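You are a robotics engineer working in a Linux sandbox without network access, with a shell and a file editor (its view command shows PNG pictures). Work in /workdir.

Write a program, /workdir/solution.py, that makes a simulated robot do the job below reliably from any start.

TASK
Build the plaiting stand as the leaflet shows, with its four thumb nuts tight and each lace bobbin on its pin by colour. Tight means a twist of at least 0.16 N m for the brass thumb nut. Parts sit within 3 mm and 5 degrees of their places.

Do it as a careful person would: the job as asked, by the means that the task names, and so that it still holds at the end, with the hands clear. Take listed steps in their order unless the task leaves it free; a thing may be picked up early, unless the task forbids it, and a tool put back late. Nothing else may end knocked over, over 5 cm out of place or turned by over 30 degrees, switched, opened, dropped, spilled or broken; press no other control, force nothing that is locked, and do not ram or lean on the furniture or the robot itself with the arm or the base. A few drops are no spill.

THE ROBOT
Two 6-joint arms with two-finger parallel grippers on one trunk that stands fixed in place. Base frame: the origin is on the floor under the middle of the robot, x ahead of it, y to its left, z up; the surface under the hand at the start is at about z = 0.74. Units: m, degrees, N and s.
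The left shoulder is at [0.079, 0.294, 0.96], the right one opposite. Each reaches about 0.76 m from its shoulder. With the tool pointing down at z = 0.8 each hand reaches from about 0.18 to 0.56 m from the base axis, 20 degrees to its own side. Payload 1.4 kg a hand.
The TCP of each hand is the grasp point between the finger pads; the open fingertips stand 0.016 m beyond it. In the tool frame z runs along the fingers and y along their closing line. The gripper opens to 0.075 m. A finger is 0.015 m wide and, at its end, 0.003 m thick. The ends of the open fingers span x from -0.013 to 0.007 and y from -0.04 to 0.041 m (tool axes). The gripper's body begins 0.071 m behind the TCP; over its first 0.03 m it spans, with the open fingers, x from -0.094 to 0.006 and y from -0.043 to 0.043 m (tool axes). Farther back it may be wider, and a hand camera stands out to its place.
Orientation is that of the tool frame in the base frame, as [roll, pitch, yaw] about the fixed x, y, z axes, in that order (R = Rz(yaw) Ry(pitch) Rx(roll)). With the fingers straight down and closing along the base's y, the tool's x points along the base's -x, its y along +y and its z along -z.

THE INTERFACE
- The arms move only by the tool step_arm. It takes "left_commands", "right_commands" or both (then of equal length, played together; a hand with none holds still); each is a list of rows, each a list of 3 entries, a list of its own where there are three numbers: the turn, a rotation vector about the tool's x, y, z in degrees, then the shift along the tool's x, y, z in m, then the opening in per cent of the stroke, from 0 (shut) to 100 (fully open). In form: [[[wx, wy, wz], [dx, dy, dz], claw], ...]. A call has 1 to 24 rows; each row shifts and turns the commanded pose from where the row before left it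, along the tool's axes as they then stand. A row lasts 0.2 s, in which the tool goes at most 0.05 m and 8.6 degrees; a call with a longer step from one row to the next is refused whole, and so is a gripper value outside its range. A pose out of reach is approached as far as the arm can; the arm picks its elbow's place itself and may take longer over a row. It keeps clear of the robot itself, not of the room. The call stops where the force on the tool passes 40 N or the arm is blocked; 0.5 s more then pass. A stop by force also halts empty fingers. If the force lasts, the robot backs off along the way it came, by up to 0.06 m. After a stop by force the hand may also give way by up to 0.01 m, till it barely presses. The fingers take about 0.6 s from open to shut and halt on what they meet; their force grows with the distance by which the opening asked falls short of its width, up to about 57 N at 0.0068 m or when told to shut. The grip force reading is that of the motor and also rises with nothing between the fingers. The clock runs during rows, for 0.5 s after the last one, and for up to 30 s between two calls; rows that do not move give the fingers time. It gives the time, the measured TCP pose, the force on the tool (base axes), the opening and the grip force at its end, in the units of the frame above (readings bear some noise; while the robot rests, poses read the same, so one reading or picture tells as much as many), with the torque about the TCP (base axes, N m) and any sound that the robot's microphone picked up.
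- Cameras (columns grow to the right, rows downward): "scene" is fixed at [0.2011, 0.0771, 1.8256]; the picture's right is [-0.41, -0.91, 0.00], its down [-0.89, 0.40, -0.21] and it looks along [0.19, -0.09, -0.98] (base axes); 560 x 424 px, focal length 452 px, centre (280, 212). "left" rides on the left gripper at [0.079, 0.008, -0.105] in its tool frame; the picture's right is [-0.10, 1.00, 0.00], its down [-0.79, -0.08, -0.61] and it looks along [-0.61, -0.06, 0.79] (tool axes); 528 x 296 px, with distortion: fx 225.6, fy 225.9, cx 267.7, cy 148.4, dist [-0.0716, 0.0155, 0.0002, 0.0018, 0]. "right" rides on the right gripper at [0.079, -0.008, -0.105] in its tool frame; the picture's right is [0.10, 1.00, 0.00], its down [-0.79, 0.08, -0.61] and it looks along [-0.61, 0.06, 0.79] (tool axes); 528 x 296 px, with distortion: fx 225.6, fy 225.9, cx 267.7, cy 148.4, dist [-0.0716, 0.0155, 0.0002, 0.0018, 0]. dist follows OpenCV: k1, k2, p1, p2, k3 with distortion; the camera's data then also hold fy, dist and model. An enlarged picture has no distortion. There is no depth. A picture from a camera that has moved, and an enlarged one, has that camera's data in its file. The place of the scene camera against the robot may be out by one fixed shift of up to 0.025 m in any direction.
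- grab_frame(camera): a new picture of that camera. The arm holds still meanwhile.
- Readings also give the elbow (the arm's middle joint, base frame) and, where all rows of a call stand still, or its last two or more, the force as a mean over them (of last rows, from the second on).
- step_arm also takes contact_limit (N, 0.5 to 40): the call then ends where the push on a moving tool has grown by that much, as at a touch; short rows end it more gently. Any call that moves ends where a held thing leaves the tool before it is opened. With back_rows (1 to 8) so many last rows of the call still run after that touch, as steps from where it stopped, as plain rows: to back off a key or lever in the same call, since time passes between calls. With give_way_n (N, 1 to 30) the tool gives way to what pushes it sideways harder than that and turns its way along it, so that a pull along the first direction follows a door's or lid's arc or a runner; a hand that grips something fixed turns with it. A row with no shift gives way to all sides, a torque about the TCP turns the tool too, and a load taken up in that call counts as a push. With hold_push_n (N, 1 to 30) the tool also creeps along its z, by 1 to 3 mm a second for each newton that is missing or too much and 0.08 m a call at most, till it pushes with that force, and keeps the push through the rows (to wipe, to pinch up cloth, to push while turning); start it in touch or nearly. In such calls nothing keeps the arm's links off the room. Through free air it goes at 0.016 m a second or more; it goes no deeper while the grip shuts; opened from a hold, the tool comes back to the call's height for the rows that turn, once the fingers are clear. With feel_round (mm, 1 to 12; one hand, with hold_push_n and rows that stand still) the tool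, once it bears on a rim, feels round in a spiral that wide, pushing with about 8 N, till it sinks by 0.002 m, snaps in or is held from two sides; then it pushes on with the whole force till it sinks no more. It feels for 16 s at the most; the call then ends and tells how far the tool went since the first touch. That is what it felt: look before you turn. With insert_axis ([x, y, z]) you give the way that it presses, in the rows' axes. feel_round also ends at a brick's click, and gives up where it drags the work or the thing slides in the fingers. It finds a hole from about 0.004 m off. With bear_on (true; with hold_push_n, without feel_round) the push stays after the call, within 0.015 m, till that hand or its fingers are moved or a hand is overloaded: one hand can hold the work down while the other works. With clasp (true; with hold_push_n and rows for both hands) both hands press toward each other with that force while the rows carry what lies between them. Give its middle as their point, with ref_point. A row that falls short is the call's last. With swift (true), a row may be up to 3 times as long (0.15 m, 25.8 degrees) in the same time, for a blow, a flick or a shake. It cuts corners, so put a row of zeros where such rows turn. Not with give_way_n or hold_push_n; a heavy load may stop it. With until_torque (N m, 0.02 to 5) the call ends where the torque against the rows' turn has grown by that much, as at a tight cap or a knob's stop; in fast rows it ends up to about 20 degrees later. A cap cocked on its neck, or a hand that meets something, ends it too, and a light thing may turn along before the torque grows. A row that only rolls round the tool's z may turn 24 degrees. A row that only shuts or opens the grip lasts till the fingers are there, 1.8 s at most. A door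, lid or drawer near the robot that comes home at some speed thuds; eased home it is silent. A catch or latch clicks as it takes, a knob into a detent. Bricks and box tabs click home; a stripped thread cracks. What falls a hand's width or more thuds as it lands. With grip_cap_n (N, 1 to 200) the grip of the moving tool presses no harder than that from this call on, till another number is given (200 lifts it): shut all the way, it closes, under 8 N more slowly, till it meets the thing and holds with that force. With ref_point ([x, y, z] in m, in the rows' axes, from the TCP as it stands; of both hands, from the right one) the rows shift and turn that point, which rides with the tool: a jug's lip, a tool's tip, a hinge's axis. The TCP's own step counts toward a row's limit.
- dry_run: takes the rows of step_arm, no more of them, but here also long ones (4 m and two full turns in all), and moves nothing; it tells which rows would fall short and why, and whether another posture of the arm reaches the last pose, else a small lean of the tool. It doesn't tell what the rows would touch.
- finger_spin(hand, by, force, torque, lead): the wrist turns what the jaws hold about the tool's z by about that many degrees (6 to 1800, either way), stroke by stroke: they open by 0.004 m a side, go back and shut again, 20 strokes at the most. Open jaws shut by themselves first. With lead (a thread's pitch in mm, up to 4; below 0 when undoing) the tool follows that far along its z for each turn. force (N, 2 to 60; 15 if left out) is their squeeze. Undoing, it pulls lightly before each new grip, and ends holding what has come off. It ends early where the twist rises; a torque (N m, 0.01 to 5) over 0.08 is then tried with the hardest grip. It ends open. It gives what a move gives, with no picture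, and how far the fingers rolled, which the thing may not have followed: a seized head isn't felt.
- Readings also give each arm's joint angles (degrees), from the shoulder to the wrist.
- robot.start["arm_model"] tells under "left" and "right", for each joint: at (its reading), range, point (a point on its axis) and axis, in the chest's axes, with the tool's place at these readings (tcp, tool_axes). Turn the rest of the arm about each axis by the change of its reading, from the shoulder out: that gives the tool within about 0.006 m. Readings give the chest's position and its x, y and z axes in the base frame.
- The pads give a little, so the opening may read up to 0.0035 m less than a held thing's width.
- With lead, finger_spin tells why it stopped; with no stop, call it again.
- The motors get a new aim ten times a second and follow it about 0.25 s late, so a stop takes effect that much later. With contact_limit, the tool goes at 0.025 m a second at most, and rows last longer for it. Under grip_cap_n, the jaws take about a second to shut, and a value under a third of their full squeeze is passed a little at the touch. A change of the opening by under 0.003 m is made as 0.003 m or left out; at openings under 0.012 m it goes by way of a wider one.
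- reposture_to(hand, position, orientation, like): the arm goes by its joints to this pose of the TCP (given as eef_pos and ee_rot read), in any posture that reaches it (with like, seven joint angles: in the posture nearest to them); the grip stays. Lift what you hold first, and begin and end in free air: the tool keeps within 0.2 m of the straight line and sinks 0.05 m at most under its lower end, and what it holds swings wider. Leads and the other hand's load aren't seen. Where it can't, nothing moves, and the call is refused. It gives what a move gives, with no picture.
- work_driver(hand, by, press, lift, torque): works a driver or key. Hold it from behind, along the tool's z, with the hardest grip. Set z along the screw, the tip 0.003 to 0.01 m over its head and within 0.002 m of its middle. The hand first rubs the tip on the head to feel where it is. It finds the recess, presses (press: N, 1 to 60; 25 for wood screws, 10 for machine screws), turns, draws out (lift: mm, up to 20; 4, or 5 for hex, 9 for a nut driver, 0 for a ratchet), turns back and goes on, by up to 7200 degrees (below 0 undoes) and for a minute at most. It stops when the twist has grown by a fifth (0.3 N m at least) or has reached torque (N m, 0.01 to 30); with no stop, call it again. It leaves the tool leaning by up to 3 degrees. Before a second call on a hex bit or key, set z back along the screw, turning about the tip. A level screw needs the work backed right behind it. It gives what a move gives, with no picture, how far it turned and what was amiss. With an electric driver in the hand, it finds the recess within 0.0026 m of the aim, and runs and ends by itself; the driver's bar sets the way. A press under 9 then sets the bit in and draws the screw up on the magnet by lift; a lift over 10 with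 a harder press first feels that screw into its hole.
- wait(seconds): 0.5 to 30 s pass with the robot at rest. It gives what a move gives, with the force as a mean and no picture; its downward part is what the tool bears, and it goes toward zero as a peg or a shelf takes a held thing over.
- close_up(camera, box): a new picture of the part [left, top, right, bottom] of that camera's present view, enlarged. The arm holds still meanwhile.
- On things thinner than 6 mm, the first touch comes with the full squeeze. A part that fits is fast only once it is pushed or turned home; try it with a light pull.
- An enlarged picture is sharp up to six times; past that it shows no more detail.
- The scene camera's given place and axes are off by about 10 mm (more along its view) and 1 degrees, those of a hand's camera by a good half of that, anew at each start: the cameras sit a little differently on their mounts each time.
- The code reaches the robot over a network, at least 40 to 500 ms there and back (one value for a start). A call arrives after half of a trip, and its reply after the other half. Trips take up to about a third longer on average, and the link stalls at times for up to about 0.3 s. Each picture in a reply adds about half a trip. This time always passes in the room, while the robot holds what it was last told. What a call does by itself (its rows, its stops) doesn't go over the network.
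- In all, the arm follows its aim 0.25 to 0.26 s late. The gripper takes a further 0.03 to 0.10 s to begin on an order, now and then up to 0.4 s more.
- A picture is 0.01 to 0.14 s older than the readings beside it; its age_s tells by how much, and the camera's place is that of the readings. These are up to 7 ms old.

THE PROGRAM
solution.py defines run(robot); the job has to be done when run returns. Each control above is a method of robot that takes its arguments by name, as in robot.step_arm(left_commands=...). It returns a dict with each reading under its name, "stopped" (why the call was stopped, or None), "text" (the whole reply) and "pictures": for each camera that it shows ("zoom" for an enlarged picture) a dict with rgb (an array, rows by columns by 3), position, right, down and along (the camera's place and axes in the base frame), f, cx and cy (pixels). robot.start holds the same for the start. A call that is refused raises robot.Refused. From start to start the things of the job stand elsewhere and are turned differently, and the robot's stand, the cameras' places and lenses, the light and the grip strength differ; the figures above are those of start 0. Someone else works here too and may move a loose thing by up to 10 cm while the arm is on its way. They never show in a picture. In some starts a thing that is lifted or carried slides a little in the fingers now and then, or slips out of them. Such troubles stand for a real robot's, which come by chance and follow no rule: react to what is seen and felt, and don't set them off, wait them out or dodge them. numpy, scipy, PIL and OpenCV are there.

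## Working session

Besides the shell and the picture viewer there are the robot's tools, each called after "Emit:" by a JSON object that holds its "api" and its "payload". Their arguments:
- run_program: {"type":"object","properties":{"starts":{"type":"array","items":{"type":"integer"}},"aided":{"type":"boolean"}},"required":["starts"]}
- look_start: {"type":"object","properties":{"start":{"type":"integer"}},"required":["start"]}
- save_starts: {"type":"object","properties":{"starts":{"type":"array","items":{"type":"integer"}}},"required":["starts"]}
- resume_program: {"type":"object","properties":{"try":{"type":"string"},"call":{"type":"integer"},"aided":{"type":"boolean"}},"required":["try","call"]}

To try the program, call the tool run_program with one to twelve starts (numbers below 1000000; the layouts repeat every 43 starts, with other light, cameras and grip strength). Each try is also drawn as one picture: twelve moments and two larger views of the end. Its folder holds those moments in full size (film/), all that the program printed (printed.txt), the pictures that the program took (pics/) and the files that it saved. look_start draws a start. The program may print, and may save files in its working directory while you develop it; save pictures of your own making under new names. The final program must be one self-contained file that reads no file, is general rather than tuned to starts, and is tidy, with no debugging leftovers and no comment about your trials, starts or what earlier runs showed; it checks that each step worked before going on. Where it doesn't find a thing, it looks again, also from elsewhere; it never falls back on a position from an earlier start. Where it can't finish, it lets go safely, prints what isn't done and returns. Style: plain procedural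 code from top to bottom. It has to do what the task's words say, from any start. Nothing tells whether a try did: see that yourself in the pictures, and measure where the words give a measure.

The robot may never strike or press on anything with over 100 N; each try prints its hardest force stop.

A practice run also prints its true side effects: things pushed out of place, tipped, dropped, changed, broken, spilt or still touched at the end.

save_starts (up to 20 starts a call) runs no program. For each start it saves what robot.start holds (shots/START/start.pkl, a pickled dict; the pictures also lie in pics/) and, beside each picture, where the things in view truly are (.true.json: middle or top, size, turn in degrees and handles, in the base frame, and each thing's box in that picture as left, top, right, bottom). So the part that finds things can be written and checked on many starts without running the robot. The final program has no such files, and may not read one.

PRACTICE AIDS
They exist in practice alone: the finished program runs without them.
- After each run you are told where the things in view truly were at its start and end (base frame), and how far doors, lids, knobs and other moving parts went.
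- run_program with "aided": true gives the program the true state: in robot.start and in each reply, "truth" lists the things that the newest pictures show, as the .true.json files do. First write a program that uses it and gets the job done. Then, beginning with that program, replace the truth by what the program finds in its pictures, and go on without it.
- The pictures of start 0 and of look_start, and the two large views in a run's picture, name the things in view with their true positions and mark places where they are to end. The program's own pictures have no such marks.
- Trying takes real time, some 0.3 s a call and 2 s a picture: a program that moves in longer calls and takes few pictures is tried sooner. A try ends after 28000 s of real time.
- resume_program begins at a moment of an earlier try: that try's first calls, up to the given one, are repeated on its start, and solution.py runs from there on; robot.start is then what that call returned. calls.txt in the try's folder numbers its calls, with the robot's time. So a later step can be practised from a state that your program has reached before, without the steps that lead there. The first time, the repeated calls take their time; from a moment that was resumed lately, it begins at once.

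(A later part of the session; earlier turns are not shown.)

```bash
cd /workdir/src; wc -l *.py; cat h_place.py
```

```text
  300 a_base.py
  271 b_vision.py
   12 build.py
  122 c_shapes.py
  188 d_world.py
   50 dbg.py
  136 e_calib.py
  229 f_find.py
  164 g_grip.py
  354 h_place.py
   90 i_nuts.py
  189 j_job.py
 2105 total


# ---------------------------------------------------------------- measuring the stand and the held part

def seat_for(name, x, y, z, lead, rest=0, colour=None):
    """A part's place in the foot's frame. Over that place it engages at the height lead and slides down to rest."""
    return Record(kind=KINDS[name], p=np.array([x, y, z]) * MM, lead=lead * MM, rest=rest * MM, colour=colour)


STUDS = sum((pin(2.95, 2.05, 114, 124, x, y) for x, y in CORNERS), [])
SEATS = ([seat_for("weight", 0, 0, z + 6, 30.2 - z) for z in (0, 12)]
         + [seat_for("leg", x, y, 55, 13.5) for x, y in CORNERS]
         + [seat_for("top", 0, 0, 107, 24)]
         + [seat_for("nut", x, y, 120, 10, rest=6) for x, y in CORNERS]
         + [seat_for("guide", 0, 0, 111.5, 13)]
         + [seat_for("bobbin", x, y, 131, 18, colour=c) for (x, y), c in zip(PINS, PIN_COLOURS)])
TOWER = sum((shifted(s.kind.shape, s.p) for s in SEATS if s.kind.square), [])


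def seated():
    return [p for p in S.parts if p.seat]


def part_on(seat):
    return next((p for p in seated() if p.seat is seat), None)


def place_of(seat):
    return S.foot @ shift(*seat.p)


def in_hand(hand):
    return tool(hand) @ ARM[hand].hold


def stand_shape():
    """The storey of the stand that is being built, in the foot's frame."""
    upper = [p for p in seated() if p.seat.p[2] > 0.1]
    return sum((shifted(p.kind.shape, p.seat.p) for p in upper or seated()), STUDS if upper else FOOT)


def loose_things():
    held = [(arm.part.kind.shape, in_hand(hand)) for hand, arm in ARM.items() if arm.part]
    return held + [(p.kind.shape, p.T) for p in S.parts if not p.seat and all(p is not arm.part for arm in ARM.values())]


def move_stand(T):
    S.foot = T
    for p in seated():
        p.T = place_of(p.seat)


def fit_stand(pic, doubt):
    """Measures anew where the stand is; doubt is how far it may be off, in mm. Returns whether it was seen."""
    shape, cover = stand_shape(), loose_things()
    known = S.foot if doubt < 2 else pose(rz(heading(S.foot[:3, 0])), [*S.foot[:2, 3], FOOT_Z])
    T, share = locate(shape, known, [pic], doubt * np.array([1, 1, 0.5, 0.1, 0.1, 0.4]), 3 * doubt * MM, cover)
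    log("   stand", doubt, round(share, 2), round(share_shown(shape, T, pic, cover), 2), (gap(T, S.foot) / np.repeat([MM, DEG], 3)).round(2))  #DBG
    show("stand", [pic], [(shape, T)], cover)  #DBG
    seen = share > 0.48 and share_shown(shape, T, pic, cover) > 0.15
    if seen:
        move_stand(T)
    return seen


def seek_stand(pic):
    """Looks for the stand in a wide picture, as far round as it may have been moved."""
    shape, cover, shifts, found = stand_shape(), loose_things(), grid(0.125, 0.005), []
    for yaw in range(-44, 45, 4):
        T = pose(rz(heading(S.foot[:3, 0]) + yaw), [*S.foot[:2, 3], FOOT_Z])
        scores = scan(shape, T, pic, shifts, 3.0, spacing=9)
        found.append((scores.max(), shift(*shifts[scores.argmax()]) @ T))
    fits = [fit(shape, T, [pic], [10, 10, 2, 0.4, 0.4, 4], (10, 7, 5, 3, 2, 2), cover) for _, T in sorted(found, key=lambda f: -f[0])[:6]]
    T, share = max(fits, key=lambda f: f[1])
    log("   seek stand", round(share, 2), (gap(T, S.foot) / np.repeat([MM, DEG], 3)).round(1))  #DBG
    show("seek", [pic], [(shape, T)], cover)  #DBG
    seen = share > 0.62 and share_shown(shape, T, pic, cover) > 0.35
    if seen:
        move_stand(T)
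    return seen


def view_stand(hand, at, doubt):
    """Measures the stand in a picture round the point at, and returns that picture."""
    pic = snap(hand, at, 0.27)
    if fit_stand(pic, doubt) or fit_stand(pic, 4.0):
        return pic
    seek_stand(snap(hand, at, 0.6))
    raise Trouble("the stand is not where it was")


def view_hold(hand):
    """Measures anew how the part sits between the fingers, in which it may have slid."""
    arm, T, cover = ARM[hand], tool(hand), things()
    k, held = arm.part.kind, in_hand(hand)
    shape, focus = (k.shape + tenon(-55), act(held, -0.045 * UP)) if k.name == "leg" else (k.shape, held[:3, 3])
    pic = snap(hand, focus, 0.085 + 2.2 * k.radius)
    doubt = [1.2, 0.5, 1.2, 0.5, 0.8, 0.5]
    seen, share = locate(shape, held, [pic], doubt, 0.007, cover, T[:3, :3])
    if share < (0.58 if k.name == "leg" else 0.5):
        spins = (-4, 0, 4) if k.name == "top" else (0,)
        moved = [nudge(held, np.array([0, 0, -z * MM, 0, 0, a * DEG])) for z in (2, 5, 8, 11) for a in spins]
        if k.name == "leg":
            moved, least = moved + [T @ pose(ry(a)) @ arm.hold for a in (-6, -4, -2, 2, 4, 6)], 0.68
        else:
            doubt, least = [2, 0.7, 2, 1.5, 3, 3], 0.58
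        fits = [fit(shape, X, [pic], doubt, (10, 7, 5, 4, 3, 2, 2), cover, T[:3, :3]) for X in moved]
        seen, share = max([(seen, share)] + [f for f in fits if f[1] > least], key=lambda f: f[1])
    log("   hold", round(share, 2), round(share_shown(shape, seen, pic, things()), 2), (gap(inv(T) @ seen, arm.hold) / np.repeat([MM, DEG], 3)).round(2))  #DBG
    show("hold", [pic], [(shape, seen)], things())  #DBG
    if share > 0.5 or length(gap(seen, held)[:3]) < 1.5 * MM:
        arm.hold = inv(T) @ seen


def mouth_of(k, T):
    return act(T, -k.half * UP)


def miss_of(hand, seat):
    """From the seat to the held part, at the part's lower end."""
    return mouth_of(seat.kind, in_hand(hand)) - mouth_of(seat.kind, place_of(seat))


def height_seen(part, pic, height=0.0):
    """How high over its seat the picture shows a part that should be at that height; infinite if it is not there."""
    k, T, cover = part.kind, shift(z=height) @ place_of(part.seat), things(part)
    seen, share = locate(k.shape, T, [pic], [0.7, 0.7, 3, 1, 1, 2], 3 * MM, cover)
    miss = gap(seen, T)
    log("   in place?", k.name, round(share, 2), round(share_shown(k.shape, T, pic, cover), 2), (miss / np.repeat([MM, DEG], 3)).round(1))  #DBG
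    show("placed", [pic], [(k.shape, seen)], cover)  #DBG
    return height + miss[2] if share > 0.5 and length(miss[:2]) < 2.5 * MM else np.inf


# ---------------------------------------------------------------- setting a part on the stand

RUN_UP = np.array([0.6, 1.0, 1.2, 1.2, 1.2, 1.0])   # degrees from which each joint comes in
OFFSETS = grid(6 * MM, 0.3 * MM)                    # where the seat may be, from where it is seen


def over(hand, seat, turned, d):
    """The tool pose that puts the held part at the offset d from its seat."""
    return shift(*d) @ place_of(seat) @ turned @ inv(ARM[hand].hold)


def land(hand, goal, beyond=()):
    """Comes down to the pose goal and beyond, each joint from its own side, so that friction acts alike every time."""
    way = np.where(joints(hand, goal) > joints(hand, shift(z=0.01) @ goal), 1, -1)
    way[[0, 4, 5]] = 1
    steps = [(13, 1), (13, 1), (10.5, 0.7), (8, 0.4), (6, 0.15), (4, 0), (2, 0), (0, 0)] + [(-z, 0) for z in beyond]
    path = [forward(hand, joints(hand, shift(z=z * MM) @ goal) - k * way * RUN_UP) for z, k in steps]
    if drive(hand, [shift(z=7 * MM) @ tool(hand)] + path, free=False):
        raise Trouble(f"the {hand} hand is blocked")


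def likely_offset(hand, seat, blocked):
    """Where the seat most likely is, given the misses at which the part came down on its rim.

    One camera tells least about the distance along its line of sight; the height of the rim tells more."""
    ray = mouth_of(seat.kind, in_hand(hand)) - camera(hand)[:3, 3]
    ahead = ray[:2] / length(ray[:2])
    along, across = OFFSETS[:, :2] @ ahead, OFFSETS[:, :2] @ [ahead[1], -ahead[0]]
    slope = length(ray[:2]) / max(-ray[2], 0.02)
    height = np.median([miss[2] for miss in blocked]) - seat.lead + 0.4 * MM
    chance = 1 / (1 + (along / (2.5 * MM)) ** 2 + (across / MM) ** 2) ** 2
    chance /= 1 + ((along + slope * height) / (slope * MM + 0.7 * MM)) ** 2
    for miss in blocked:
        chance *= 1 - 0.7 * np.exp(-(np.linalg.norm(OFFSETS - miss * [1, 1, 0], axis=1) / (1.1 * MM)) ** 4)
    side = int(len(OFFSETS) ** 0.5)
    return OFFSETS[cv2.GaussianBlur(chance.reshape(side, side), (0, 0), 2.5).argmax()]


def sink(hand, seat, drift):
    """Lowers the engaged part for as long as it follows. Returns how high over its seat it stays."""
    while True:
        height = miss_of(hand, seat)[2]
        goal = nudge(shift(z=-min(height + 3 * MM, 0.011)) @ tool(hand), -drift)
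        drive(hand, line(tool(hand), goal, 0.003), free=False)
        left = miss_of(hand, seat)[2]
        log("   sink", (miss_of(hand, seat) / MM).round(1), S.reply[hand + "_force"])  #DBG
        if left < 1.5 * MM or left > height - 1.5 * MM:
            return left


def on_thread(hand, seat):
    """Whether the held nut is seen where its stud's thread begins."""
    miss, ray = miss_of(hand, seat) - seat.rest * UP, in_hand(hand)[:3, 3] - camera(hand)[:3, 3]
    along = miss @ ray / length(ray)
    log("      thread", round(along / MM, 1), round(length(miss - along * ray / length(ray)) / MM, 1))  #DBG
    return abs(along) < 3.3 * MM and length(miss - along * ray / length(ray)) < 1.3 * MM


def is_past_thread(seat, height):
    """Whether a nut this high over its seat has slid down the stud, as it does when it is the wrong way up."""
    return seat.rest > 0 and height < 0.45 * seat.rest


def view_before_top(plan, seat):
    """The held top hides the stand, so the stand is measured beforehand, from where the hand is going to be."""
    goal = shift(z=seat.lead + 0.01) @ plan.goal @ plan.grip
    take_turn(plan.hand)
    travel(plan.hand, shift(z=0.01) @ goal, plan.opening)
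    land(plan.hand, goal)
    view_stand(plan.hand, place_of(seat)[:3, 3] - 0.02 * UP, 3.0)


def engage(hand, seat, turned):
    """Brings the held part onto its pin or into its hole, going round again where it comes down beside it."""
    arm, hides, mouth = ARM[hand], seat.kind.name == "top", mouth_of(seat.kind, place_of(seat))
    travel(hand, over(hand, seat, turned, (seat.lead + 0.02) * UP))
    goal = over(hand, seat, turned, (seat.lead + 0.01) * UP)
    land(hand, goal)
    drift, offset, blocked, slid_through = gap(tool(hand), goal) * [0.7, 0.7, 1, 1, 1, 1], np.zeros(3), [], False
    if not hides:
        view_stand(hand, mouth, 3.0)
    view_hold(hand)
    checkpoint("hover_" + seat.kind.name)  #DBG
    for attempt in range(10):
        goal = over(hand, seat, turned, seat.lead * UP + offset)
        land(hand, nudge(goal, -drift), (2, 4.5, 7, 9))
        log("   attempt", attempt, (miss_of(hand, seat) / MM - seat.lead / MM * UP).round(1), "offset", (offset / MM).round(1), "drift", (drift / np.repeat([MM, DEG], 3)).round(1), S.reply[hand + "_force"], S.reply["time_s"])  #DBG
        rim = max((miss[2] for miss in blocked), default=seat.lead)
        if not seat.rest and miss_of(hand, seat)[2] < rim - 0.8 * MM and sink(hand, seat, drift) < rim - 6 * MM:
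            return True
        drift[:2] += 0.4 * gap(tool(hand), goal)[:2]
        if not hides:
            view_stand(hand, mouth, 1.0)
        slid = miss_of(hand, seat)[2] - seat.lead
        if slid > 3 * MM:
            arm.hold = inv(tool(hand)) @ shift(z=-slid) @ in_hand(hand)
        view_hold(hand)
        miss = miss_of(hand, seat)
        log("      seen", (miss / MM - seat.lead / MM * UP).round(1))  #DBG
        if seat.rest and on_thread(hand, seat):
            return True
        if not is_past_thread(seat, miss[2]):
            blocked = [b for b in blocked if abs(b[2] - miss[2]) < 3 * MM] + [miss]
            offset = likely_offset(hand, seat, blocked)
        elif slid_through:
            arm.part.face = -UP
            return False
        else:
            slid_through = True
    return False


def let_go(hand):
    """Takes the load off the arm, opens the fingers and lifts them."""
    arm = ARM[hand]
    drive(hand, [tool(hand)], free=False)
    stand_still(hand, 1, arm.plan.opening)
    arm.part = None
    glide(hand, shift(z=0.04) @ tool(hand), 0.008)


def lose(part, near):
    forget(part)
    S.dropped = np.array([*near[:2], floor_under(near)])


def reject(nut):
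    nut.seat, nut.face = None, -UP
    raise Trouble("a thumb nut does not catch the thread")


def confirm(part, hand=None, height=0.0):
    """Checks that the part is on its seat: from where the hand is, and if in doubt from elsewhere."""
    p, heights = part.T[:3, 3], []
    others = (try_to_see(p + part.kind.half * UP, 0.17, aside=aside, slant=15, without=(part,)) for aside in (0, 45, -45))
    for eye in filter(None, itertools.chain([hand], others)):
        heights.append(height_seen(part, view_stand(eye, p, 3.0 if heights or not hand else 2.0), height))
        if abs(heights[-1] - height) < 2.5 * MM:
            return
    if height and min(heights) < height:
        reject(part)
    lose(part, p)
    raise Trouble(f"the {part.kind.name} is not on its seat")


def set_down(plan, seat):
    """Sets the held part on its seat, with another turn of the hand where it does not go in."""
    part, hand, arm = plan.part, plan.hand, ARM[plan.hand]
    for _ in range(2):
        goal = easiest(hand, part, turns(part.kind, place_of(seat)), plan.grip, solids(), plan.opening, seat.lead + 0.02)[1]
        if goal is None or is_upside_down(part):
            break
        try:
            if engage(hand, seat, inv(place_of(seat)) @ goal):
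                let_go(hand)
                part.seat, part.T = seat, place_of(seat)
                return confirm(part, hand, seat.rest)
            S.failed.append(goal @ plan.grip)
        except Trouble as trouble:
            if not (arm.part and holds(hand)):
                raise
            print("Trying again:", trouble)
        glide(hand, shift(z=0.02) @ tool(hand))
    raise Trouble(f"the {part.kind.name} does not go onto its seat")


# ---------------------------------------------------------------- putting a part down for a new grip

def put_down(hand, T):
    """Puts the held part down at the pose T, feeling round it where the part rests too high."""
    arm = ARM[hand]
    part, goal = arm.part, T @ inv(arm.hold)
    travel(hand, shift(z=0.03) @ goal)
    for d in sorted(grid(4 * MM, 2 * MM), key=length):
        land(hand, shift(*d) @ shift(z=0.01) @ goal, (3, 6, 9, 11, 13))
        if tool(hand)[2, 3] < goal[2, 3] + 6 * MM:
            break
    part.T = in_hand(hand)
    if part.face is not None:
        part.face = part.T[:3, 2] * np.sign(part.face @ arm.plan.start[:3, 2])
    if not part.kind.square:
        R = rz(heading(T[:3, 2])) @ ry(90) if is_lying(T) else np.eye(3)
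        part.T = pose(R, part.T[:3, 3] + (rest_height(part.kind, R) - rest_height(part.kind, T)) * UP)
    let_go(hand)


def free_spots(part):
    """Places on the board with room all round, the handiest first."""
    k, world, spots = part.kind, solids(part), []
    board = act(S.rack, grid(0.4, 0.02) + [-0.13, 0.226, 0])
    inner = np.abs(act(inv(S.rack), board) - [-0.13, 0.226, 0]) < [0.138, 0.333, 1]
    high = [v[world[1][:, 2] + world[2][:, 2] > BOARD_Z + MM] for v in world]
    for p in sorted(board[inner.all(1)], key=lambda p: length(p[:2] - [0.33, 0])):
        if p[0] > 0.25 and distances(high, p[None] + 2 * MM * UP).min() > max(k.radius, k.half) + 0.025:
            spots += [p] * all(length(p - q) > 0.05 for q in spots)
    return spots


def plan_seating(part, start, seat, limit):
    return plan_move(part, start, [turns(part.kind, place_of(seat))], seat.lead + 0.02, limit)


def relay_goals(part, seat):
    """Sets of poses that leave the part better placed for its seat, the best first: upright, else lying."""
    k, spots = part.kind, free_spots(part)
    tips = heading([k.half, k.radius])    # the slope from which the part no longer falls back upright
    poses = lambda places, slope, yaws: [pose(R, p + rest_height(k, R) * UP) for p in places for R in (rz(a) @ ry(slope) for a in yaws)]
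    goal_sets = []
    if is_upside_down(part):
        goal_sets += [poses(spots[:4], -slope, range(-45, 46, 15)) for slope in (90, 80, 72)]
    if k.radius > k.half / 2:
        handy = (p for p in spots[:12] if plan_seating(part, shift(*p + k.half * UP), seat, HANDY - 5))
        handy = list(itertools.islice(handy, 4))
        goal_sets += [poses(handy, 0.325 * n * tips, range(0, 360, 15)) for n in (0, 1, -1, 2, -2)]
    if is_lying(part.T):
        goal_sets += [poses(spots[:4], 90, range(-45, 46, 15)), poses(spots[:4], 90, range(0, 360, 15))]
    return goal_sets


def plan_relay(part, seat):
    return plan_move(part, part.T, relay_goals(part, seat), 0.04)
```

```bash
cd /workdir/src; cat a_base.py d_world.py
```

```text
"""Builds the plaiting stand: weights, legs, top, thumb nuts, lace guide and bobbins.

Every part is found by fitting its outline to the hand cameras' pictures. The arms are first
calibrated on the stand's foot. One hand works at a time, while the other is parked.
Poses are 4 x 4 matrices in the base frame; shapes are written in millimetres.
"""
import functools
import itertools
from types import SimpleNamespace as Record

import cv2
import numpy as np
from scipy.optimize import least_squares, linear_sum_assignment
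from scipy.spatial import ConvexHull
from scipy.spatial.transform import Rotation

MM = 0.001
DEG = np.pi / 180
UP = np.array([0.0, 0.0, 1.0])
DOWN = np.diag([-1.0, 1.0, -1.0])
SIDE = {"left": 1.0, "right": -1.0}
OTHER = {"left": "right", "right": "left"}

S = Record()    # what is known of the stand and the loose parts
ARM = {}        # what is known of each arm


class Trouble(Exception):
    """A step did not work."""


# ---------------------------------------------------------------- poses

def pose(R=np.eye(3), p=(0, 0, 0)):
    T = np.eye(4)
    T[:3, :3], T[:3, 3] = R, p
    return T


def shift(x=0.0, y=0.0, z=0.0):
    return pose(p=(x, y, z))


def rx(a):
    c, s = np.cos(a * DEG), np.sin(a * DEG)
    return np.array([[1, 0, 0], [0, c, -s], [0, s, c]])


def ry(a):
    c, s = np.cos(a * DEG), np.sin(a * DEG)
    return np.array([[c, 0, s], [0, 1, 0], [-s, 0, c]])


def rz(a):
    c, s = np.cos(a * DEG), np.sin(a * DEG)
    return np.array([[c, -s, 0], [s, c, 0], [0, 0, 1]])


def turn(w):
    return cv2.Rodrigues(np.array(w, float))[0]


def rotvec(R):
    return Rotation.from_matrix(R).as_rotvec()


def inv(T):
    return pose(T[:3, :3].T, -T[:3, :3].T @ T[:3, 3])


def act(T, P):
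    return np.asarray(P, float) @ T[:3, :3].T + T[:3, 3]


def nudge(T, d):
    """T shifted by d[:3] and turned by d[3:] about its own origin, in base axes."""
    return pose(turn(d[3:]) @ T[:3, :3], T[:3, 3] + d[:3])


def gap(A, B):
    """The nudge that takes B to A."""
    return np.r_[A[:3, 3] - B[:3, 3], rotvec(A[:3, :3] @ B[:3, :3].T)]


def length(v):
    return float(np.linalg.norm(v))


def heading(v):
    return np.arctan2(v[1], v[0]) / DEG


def lean(T):
    return np.arccos(np.clip(T[2, 2], -1, 1)) / DEG


def is_lying(T):
    return bool(lean(T) > 50)


def tool_pose(p, yaw=0.0, tilt=0.0):
    """Fingers down, then tilted to point away along the heading yaw."""
    return pose(rz(yaw) @ ry(-tilt) @ DOWN, p)


# ---------------------------------------------------------------- kinematics

LIMITS = np.array([[-148, 173], [-88, 118], [22, 175], [-88, 88], [2, 178], [-118, 118.0]])
UPPER_ARM, FOREARM, WRIST, HAND = 0.264, np.array([0.245, 0, 0.06]), 0.074, np.array([0.044, 0, 0.1663])


def chain(hand, q):
    """Elbow, wrist and tool pose of the faultless arm at the joint angles q."""
    s = SIDE[hand]
    R = rz(-s * q[0])
    shoulder = ARM[hand].base + 0.02 * R[:, 0]
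    R = R @ ry(q[1])
    elbow = shoulder + UPPER_ARM * R[:, 2]
    R = R @ ry(q[2] - 90)
    wrist = elbow + R @ FOREARM
    R = R @ ry(q[3] - 90)
    p = wrist - WRIST * R[:, 2]
    R = R @ rx(s * (q[4] - 90)) @ rz(s * q[5]) @ DOWN
    return elbow, wrist, pose(R, p + R @ HAND)


def chain_angles(hand, T):
    """Joint angles of the faultless arm for the tool pose T; beyond its reach it is taken as stretched."""
    s = SIDE[hand]
    w = T[:3, 3] - T[:3, :3] @ HAND - ARM[hand].base
    swing = heading(w)
    M = rz(-swing) @ T[:3, :3] @ DOWN
    pitch = np.arctan2(M[0, 2], M[2, 2]) / DEG
    roll = -np.arcsin(np.clip(M[1, 2], -1, 1)) / DEG
    spin = heading((ry(pitch) @ rx(roll)).T @ M[:, 0])
    r = np.hypot(w[0], w[1]) - 0.02 + WRIST * np.sin(pitch * DEG)
    z = w[2] + WRIST * np.cos(pitch * DEG)
    a, b, d = UPPER_ARM, length(FOREARM), max(np.hypot(r, z), 0.02)
    q2 = (np.arctan2(r, z) - np.arccos(np.clip((a * a + d * d - b * b) / (2 * a * d), -1, 1))) / DEG
    q3 = 180 - np.arccos(np.clip((a * a + b * b - d * d) / (2 * a * b), -1, 1)) / DEG + heading(FOREARM[[0, 2]])
    return np.array([-s * swing, q2, q3, pitch - q2 - q3 + 180, 90 + s * roll, s * spin])


def bend(q):
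    """Degrees by which the arm's own weight bends its joints."""
    return np.array([0, 0.52 * np.sin(q[1] * DEG) - 0.26, 0, 0.62 * np.sin((q[1] + q[2] + q[3]) * DEG), 0, 0])


def forward(hand, q):
    """Where the tool truly is when the joints read q."""
    return ARM[hand].fixing @ chain(hand, q + ARM[hand].offset + bend(q))[2]


def joints(hand, T):
    """What the joints read when the tool truly is at the pose T."""
    q = chain_angles(hand, inv(ARM[hand].fixing) @ T) - ARM[hand].offset
    return q - bend(q)


def slack(hand, T):
    """Degrees left to each joint's limit at the tool pose T; the wrist may meet its stops before the readings say so."""
    read, true = (np.minimum(q - LIMITS[:, 0], LIMITS[:, 1] - q) for q in (joints(hand, T), chain_angles(hand, T)))
    return np.r_[read[:3], np.minimum(read[3:], true[3:] + 2)]


def room(hand, T):
    """Degrees left to the nearest joint limit at the tool pose T; below zero out of reach."""
    return slack(hand, T).min()


def bearing(hand, p):
    return heading(np.asarray(p)[:2] - ARM[hand].base[:2])


# ---------------------------------------------------------------- moving the arms

STICTION = np.array([0.15, 0.5, 0.3, 0.2, 0.15, 0.2])   # degrees by which each joint trails its aim
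STROKE = 0.075


def note(reply):
    """Takes over the readings of a reply."""
    S.reply = reply
    for hand, arm in ARM.items():
        R = Rotation.from_euler("xyz", reply[hand + "_ee_rot"], degrees=True).as_matrix()
        arm.read = chain_angles(hand, pose(R, reply[hand + "_eef_pos"]))
        arm.gap = reply[hand + "_finger_gap"]
    return reply


def tool(hand):
    return forward(hand, ARM[hand].read)


def camera(hand):
    return tool(hand) @ ARM[hand].mount


def holds(hand):
    """Whether the fingers still stand as far apart as when they took their part."""
    return ARM[hand].gap > ARM[hand].held - 5 * MM


def row(A, B, opening):
    D = inv(A) @ B
    return [(rotvec(D[:3, :3]) / DEG).tolist(), D[:3, 3].tolist(), float(np.clip(100 * opening / STROKE, 0, 100))]


def drive(hand, path, opening=None, free=True, **options):
    """Plays tool poses as rows, each joint led by its stiction. Returns why it stopped, if it did.

    A move through free air also tells how far the arm rests from its aim."""
    arm, rows = ARM[hand], []
    if opening not in (None, arm.opening):
        arm.opening, rows = opening, [row(np.eye(4), np.eye(4), opening)]
    last, aims, way = arm.read, [], np.zeros(6)
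    for T in path:
        q = joints(hand, T)
        step = q - last
        if np.abs(step).max() > 1e-6:
            way = np.clip(step / (0.1 * np.abs(step).max() + 0.02), -1, 1)
        aims.append(q + STICTION * way)
        last = q
    before = chain(hand, arm.aim)[2]
    for q in aims:
        for T in line(before, chain(hand, q)[2], 0.048, 8.3):
            rows.append(row(before, T, arm.opening))
            before = T
    for first in range(0, len(rows), 24):
        stopped = note(S.robot.step_arm(**{hand + "_commands": rows[first:first + 24]}, **options))["stopped"]
        if stopped:
            log("   stop:", hand, stopped)  #DBG
            arm.aim = arm.sent = arm.read.copy()
        if arm.part and not holds(hand):
            raise Trouble(f"the {arm.part.kind.name} has left the fingers")
        if stopped:
            return stopped
    arm.aim = arm.sent = aims[-1]
    if free:
        aim = arm.aim + 0.3 * np.abs(way) * (arm.read + STICTION * way - arm.aim)
        arm.aim = np.clip(aim, arm.read - STICTION - 0.6, arm.read + STICTION + 0.6)
    return None


def line(A, B, step=0.045, twist=8.0):
    d = gap(B, A)
    n = int(max(1, np.ceil(length(d[:3]) / step), np.ceil(length(d[3:]) / (twist * DEG))))
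    return [nudge(A, d * k / n) for k in range(1, n + 1)]


def swing(hand, A, B, step):
    """The way from A to B on which all joints turn evenly."""
    a, b = joints(hand, A), joints(hand, B)
    n = int(max(length(A[:3, 3] - B[:3, 3]) / step, np.abs(b - a).max() * 0.005 / step)) + 1
    return [forward(hand, a + (b - a) * k / n) for k in range(1, n + 1)]


def eased(hand, way, step):
    """Rows along the poses of way that gather speed, go step metres each, and slow down."""
    Q = np.array([joints(hand, T) for T in way])
    moved = np.linalg.norm(np.diff([T[:3, 3] for T in way], axis=0), axis=1)
    done = np.r_[0, np.cumsum(np.maximum(moved, np.abs(np.diff(Q, axis=0)).max(1) * 0.006) + 1e-9)]
    n = int(done[-1] / step) + (3 if done[-1] > step / 2 else 1)
    speed = np.minimum(np.minimum(np.arange(1, n + 1) / 2, np.arange(n, 0, -1) / 3), 1)
    return [forward(hand, [np.interp(d, done, q) for q in Q.T]) for d in done[-1] * np.cumsum(speed) / speed.sum()]


def glide(hand, goal, step=0.01, opening=None, **options):
    """A straight move of the tool."""
    start = tool(hand)
    return drive(hand, eased(hand, [start] + line(start, goal, 0.005, 2), step), opening, **options)


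def stand_still(hand, rows=1, opening=None, **options):
    arm = ARM[hand]
    if opening is not None:
        arm.opening = opening
    still = [row(np.eye(4), np.eye(4), arm.opening)] * rows
    return note(S.robot.step_arm(**{hand + "_commands": still}, **options))


def arrive(hand, goal):
    """Checks that the hand has followed its last move; where something holds it up, the push is taken back."""
    arm = ARM[hand]
    if length(gap(tool(hand), goal)[:3]) > 0.015:
        log("   held up", (gap(tool(hand), goal) / np.repeat([MM, DEG], 3)).round(1), [l for l in S.reply["text"].splitlines() if "reach" in l or "leant" in l])  #DBG
        arm.aim = arm.sent
        drive(hand, [tool(hand)])
        raise Trouble(f"the {hand} hand did not get through")


def settle(hand, goal, across, upright=2.0 * MM, tries=5):
    """Repeats a small move until the tool is near enough to goal. Returns how far it is off sideways."""
    for attempt in range(tries + 1):
        arrive(hand, goal)
        miss = gap(tool(hand), goal)
        if attempt == tries or length(miss[:2]) < across and abs(miss[2]) < upright and length(miss[3:]) < 1.2 * DEG:
            return length(miss[:2])
        log("      settle", (miss / np.repeat([MM, DEG], 3)).round(1))  #DBG
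        drive(hand, [goal])


# ---------------------------------------------------------------- keeping clear of things

def things(*without):
    """Shapes and poses of all that stands about, without the given parts and what the hands hold."""
    gone = without + tuple(arm.part for arm in ARM.values())
    fixed = [(SLAB, np.eye(4))] + [(FOOT, S.foot)] * (S.foot is not None) + [(RACK, S.rack)] * (S.rack is not None)
    return fixed + [(p.kind.shape, p.T) for p in S.parts if not any(p is g for g in gone)]


def solids(*without):
    """The things' rods and boxes as arrays: axes, middles, half sizes and the radii round them."""
    R, middle, half, radius = [], [], [], []
    for shape, T in things(*without) + S.keep_off + [(TABLE, np.eye(4))]:
        for form, _, *a in shape:
            if form in ("rod", "box"):
                R.append(T[:3, :3])
                middle.append(act(T, (a[0], a[1], (a[2] + a[3]) / 2)))
                half.append((a[4:] if form == "box" else [0, 0]) + [(a[3] - a[2]) / 2])
                radius.append(a[4] if form == "rod" else 0)
    return [np.array(v, np.float32) for v in (R, middle, half, radius)]


def distances(world, P):
    R, middle, half, radius = world
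    q = np.abs((P.astype(np.float32) - middle[:, None]) @ R) - half[:, None]
    side = np.hypot(np.maximum(q[..., 0], 0), np.maximum(q[..., 1], 0)) + np.minimum(q[..., :2].max(2), 0) - radius[:, None]
    return np.hypot(np.maximum(side, 0), np.maximum(q[..., 2], 0)) + np.minimum(np.maximum(side, q[..., 2]), 0)


def clearance(world, balls):
    """The least room between the balls and the solids, as far as it is under 3 cm."""
    middle = balls[:, :3].mean(0)
    size = (np.linalg.norm(balls[:, :3] - middle, axis=1) + balls[:, 3]).max()
    near = distances(world, middle[None])[:, 0] < size + 0.03
    if not near.any():
        return 0.03
    return min(0.03, float((distances([v[near] for v in world], balls[:, :3]) - balls[:, 3]).min()))


def part_balls(k, T):
    rim = np.array([(np.cos(a), np.sin(a), 0) for a in np.arange(0, 360, 360 / (12 + k.radius // 0.004)) * DEG])
    P = [rim * k.radius * r + [0, 0, z] for r in (1, 0.6) for z in np.linspace(-k.half, k.half, int(k.half / 0.008) + 2)]
    return np.pad(act(T, np.vstack(P)), ((0, 0), (0, 1)))


def forearm_balls(hand, T):
    q = chain_angles(hand, T)
    elbow, wrist, _ = chain(hand, q)
    link = pose(rz(-SIDE[hand] * q[0]) @ ry(q[1] + q[2] + q[3] - 180), wrist)
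    motor = [[*act(link, (x, 0, -WRIST)), 0.037] for x in (0.048, 0.072)]
    return np.array([[*p, 0.045] for p in np.linspace(wrist, elbow, 6)] + motor)


def room_around(hand, T, world, opening, load=np.zeros((0, 4))):
    """The clearance of the hand at the pose T, of the balls it carries, and of its forearm with the wrist's motor."""
    balls = np.vstack([gripper_balls(round(opening, 3)), load])
    balls[:, :3] = act(T, balls[:, :3])
    return min(clearance(world, balls), clearance(world, forearm_balls(hand, T)))


def within_reach(hand, T):
    """T, drawn toward the shoulder as far as the arm needs."""
    inward = -rz(bearing(hand, T[:3, 3]))[:, 0]
    drawn = (shift(*inward * d) @ T for d in np.arange(0, 0.3, 0.005))
    return next((X for X in drawn if room(hand, X) > 2), None)


def plain_way(hand, start, goal, free):
    """The lowest way up, across and down that stays clear of all things, as its stretches, and the room it has to spare."""
    ends = [min(free(T), 0.016) - 1.5 * MM for T in (start, goal)]
    best = None, -0.008
    for z in np.arange(min(start[2, 3], goal[2, 3]), max(start[2, 3], goal[2, 3], 0.95) + 0.15, 0.015):
        A, B = (T if z <= T[2, 3] else within_reach(hand, shift(z=z - T[2, 3]) @ T) for T in (start, goal))
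        if A is None or B is None:
            break
        up, across, down = [start] + line(start, A, 0.01), [A] + swing(hand, A, B, 0.012), [B] + line(B, goal, 0.01)
        spare = np.inf
        for path, need in ((across, 0.016), (up, ends[0]), (down, ends[1])):
            for T in path:
                if spare > best[1]:
                    spare = min(spare, free(T) - need)
        if spare > best[1]:
            best = [up, across, down], spare
        if spare >= 0:
            break
    return best


def winding_way(hand, start, goal, free):
    """The stretches of a way out of tight places: random steps climb from both ends until a clear stretch joins them."""
    ends = [(T[:3, 3], free(T) - 1.5 * MM) for T in (start, goal)]
    least = min(3, room(hand, start) - 0.5, room(hand, goal) - 0.5)

    def is_clear(A, B):
        way = swing(hand, A, B, 0.008)
        need = lambda T: min([0.014] + [near + 0.05 * length(T[:3, 3] - p) for p, near in ends])
        return all(room(hand, T) > least and free(T) > need(T) for T in way[::-5] + way)

    chance, trees = np.random.default_rng(len(S.failed)), ([[start]], [[goal]])
    for n in range(1500):
        own, other = trees[n % 2], trees[1 - n % 2]
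        way = own[int(len(own) * chance.random() ** 3)]
        T = nudge(way[-1], chance.normal([0, 0, 0.03, 0, 0, 0], [0.025, 0.025, 0.025, 0.2, 0.2, 0.25]) * chance.uniform(0.3, 1.5))
        if T[2, 3] < 1.06 and T[2, 2] < -0.3 and room(hand, T) > least and is_clear(way[-1], T):
            own.append(way + [T])
            own.sort(key=lambda w: -w[-1][2, 3])
            if is_clear(T, other[0][-1]):
                stops, stretches = (way + [T] + other[0][::-1])[::1 - 2 * (n % 2)], []
                while len(stops) > 1:
                    far = next(i for i in range(len(stops) - 1, 0, -1) if i == 1 or is_clear(stops[0], stops[i]))
                    stretches.append([stops[0]] + swing(hand, stops[0], stops[far], 0.01))
                    stops = stops[far:]
                log("   winding way", n, [(s[-1][:3, 3] / MM).round() for s in stretches])  #DBG
                return stretches
    log("   no winding way")  #DBG
    return None


def route(hand, start, goal, opening):
    """The stretches of a way that keeps the hand and its load clear of all things."""
    arm, world = ARM[hand], solids()
    load = part_balls(arm.part.kind, arm.hold) if arm.part else np.zeros((0, 4))
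    free = lambda T: room_around(hand, T, world, opening, load)
    plain, spare = plain_way(hand, start, goal, free)
    return plain if spare > -4 * MM else winding_way(hand, start, goal, free) or plain


def travel(hand, goal, opening=None):
    """Takes the hand to the pose goal on a clear way."""
    arm = ARM[hand]
    opening = arm.opening if opening is None or arm.part else opening
    ways = route(hand, tool(hand), goal, arm.gap if arm.part else max(opening, arm.gap))
    if ways is None:
        raise Trouble(f"no clear way for the {hand} hand")
    step = 0.025 if arm.part else 0.04
    first, *rest = (eased(hand, way, step) if length(gap(way[0], way[-1])) > 1e-6 else [] for way in ways)
    if first and opening > arm.opening:
        stopped = drive(hand, first) or drive(hand, sum(rest, []) + [goal], opening)
    else:
        stopped = drive(hand, sum(rest, first) + [goal], opening)
    if stopped:
        raise Trouble(f"the {hand} hand is blocked")
    arrive(hand, goal)


def take_turn(hand):
    """Parks the other hand, so that this one has the table to itself."""
    other = OTHER[hand]
    rest = tool_pose([0.24, 0.385 * SIDE[other], 1.0], 0, 5)
    if length(gap(tool(other), rest)[:3]) > 0.02:
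        travel(other, rest, STROKE)


# ---------------------------------------------------------------- looking at a place

def view_pose(hand, target, yaw, tilt, distance, rise=16.0):
    """A tool pose whose camera sees target from distance, rise degrees clear of the fingertips."""
    T = tool_pose(np.zeros(3), yaw, tilt)
    eye = T @ ARM[hand].mount
    ray = eye[:3, :3] @ [0, -np.sin(rise * DEG), np.cos(rise * DEG)]
    return shift(*(target - distance * ray - eye[:3, 3])) @ T


def try_to_see(target, distance, hands=tuple(SIDE), aside=0, slant=0, without=()):
    """Brings a camera to see target, as nearly as can be from the side and at the slant asked for.

    Returns that camera's hand, or None where no view is to be had."""
    world, cover, options = solids(), things(*without), []
    for hand, turned, tilt, farther in itertools.product(hands, range(-90, 91, 15), range(-10, 51, 10), (0, 0.03, 0.06, 0.1)):
        T = view_pose(hand, target, bearing(hand, target) + turned, tilt, distance + farther)
        if room(hand, T) > 4:
            cost = abs(turned - aside) / 4 + abs(tilt - slant) + 300 * farther + 50 * length(target - ARM[hand].base)
            options.append((cost + max(0, 16 - slack(hand, T)[3]), hand, T))
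    for _, hand, T in sorted(options, key=lambda o: o[0]):
        eye = Record(eye=T @ ARM[hand].mount)
        if unhidden(eye, target + grid(0.01, 0.01) + 3 * MM * UP, cover).mean() > 0.7:
            if room_around(hand, T, world, STROKE) > 0.02:
                try:
                    take_turn(hand)
                    travel(hand, T, STROKE)
                except Trouble as trouble:
                    print("Leaving out a view:", trouble)
                    log("TROUBLE view", trouble)  #DBG
                    return None
                return hand
    return None
```

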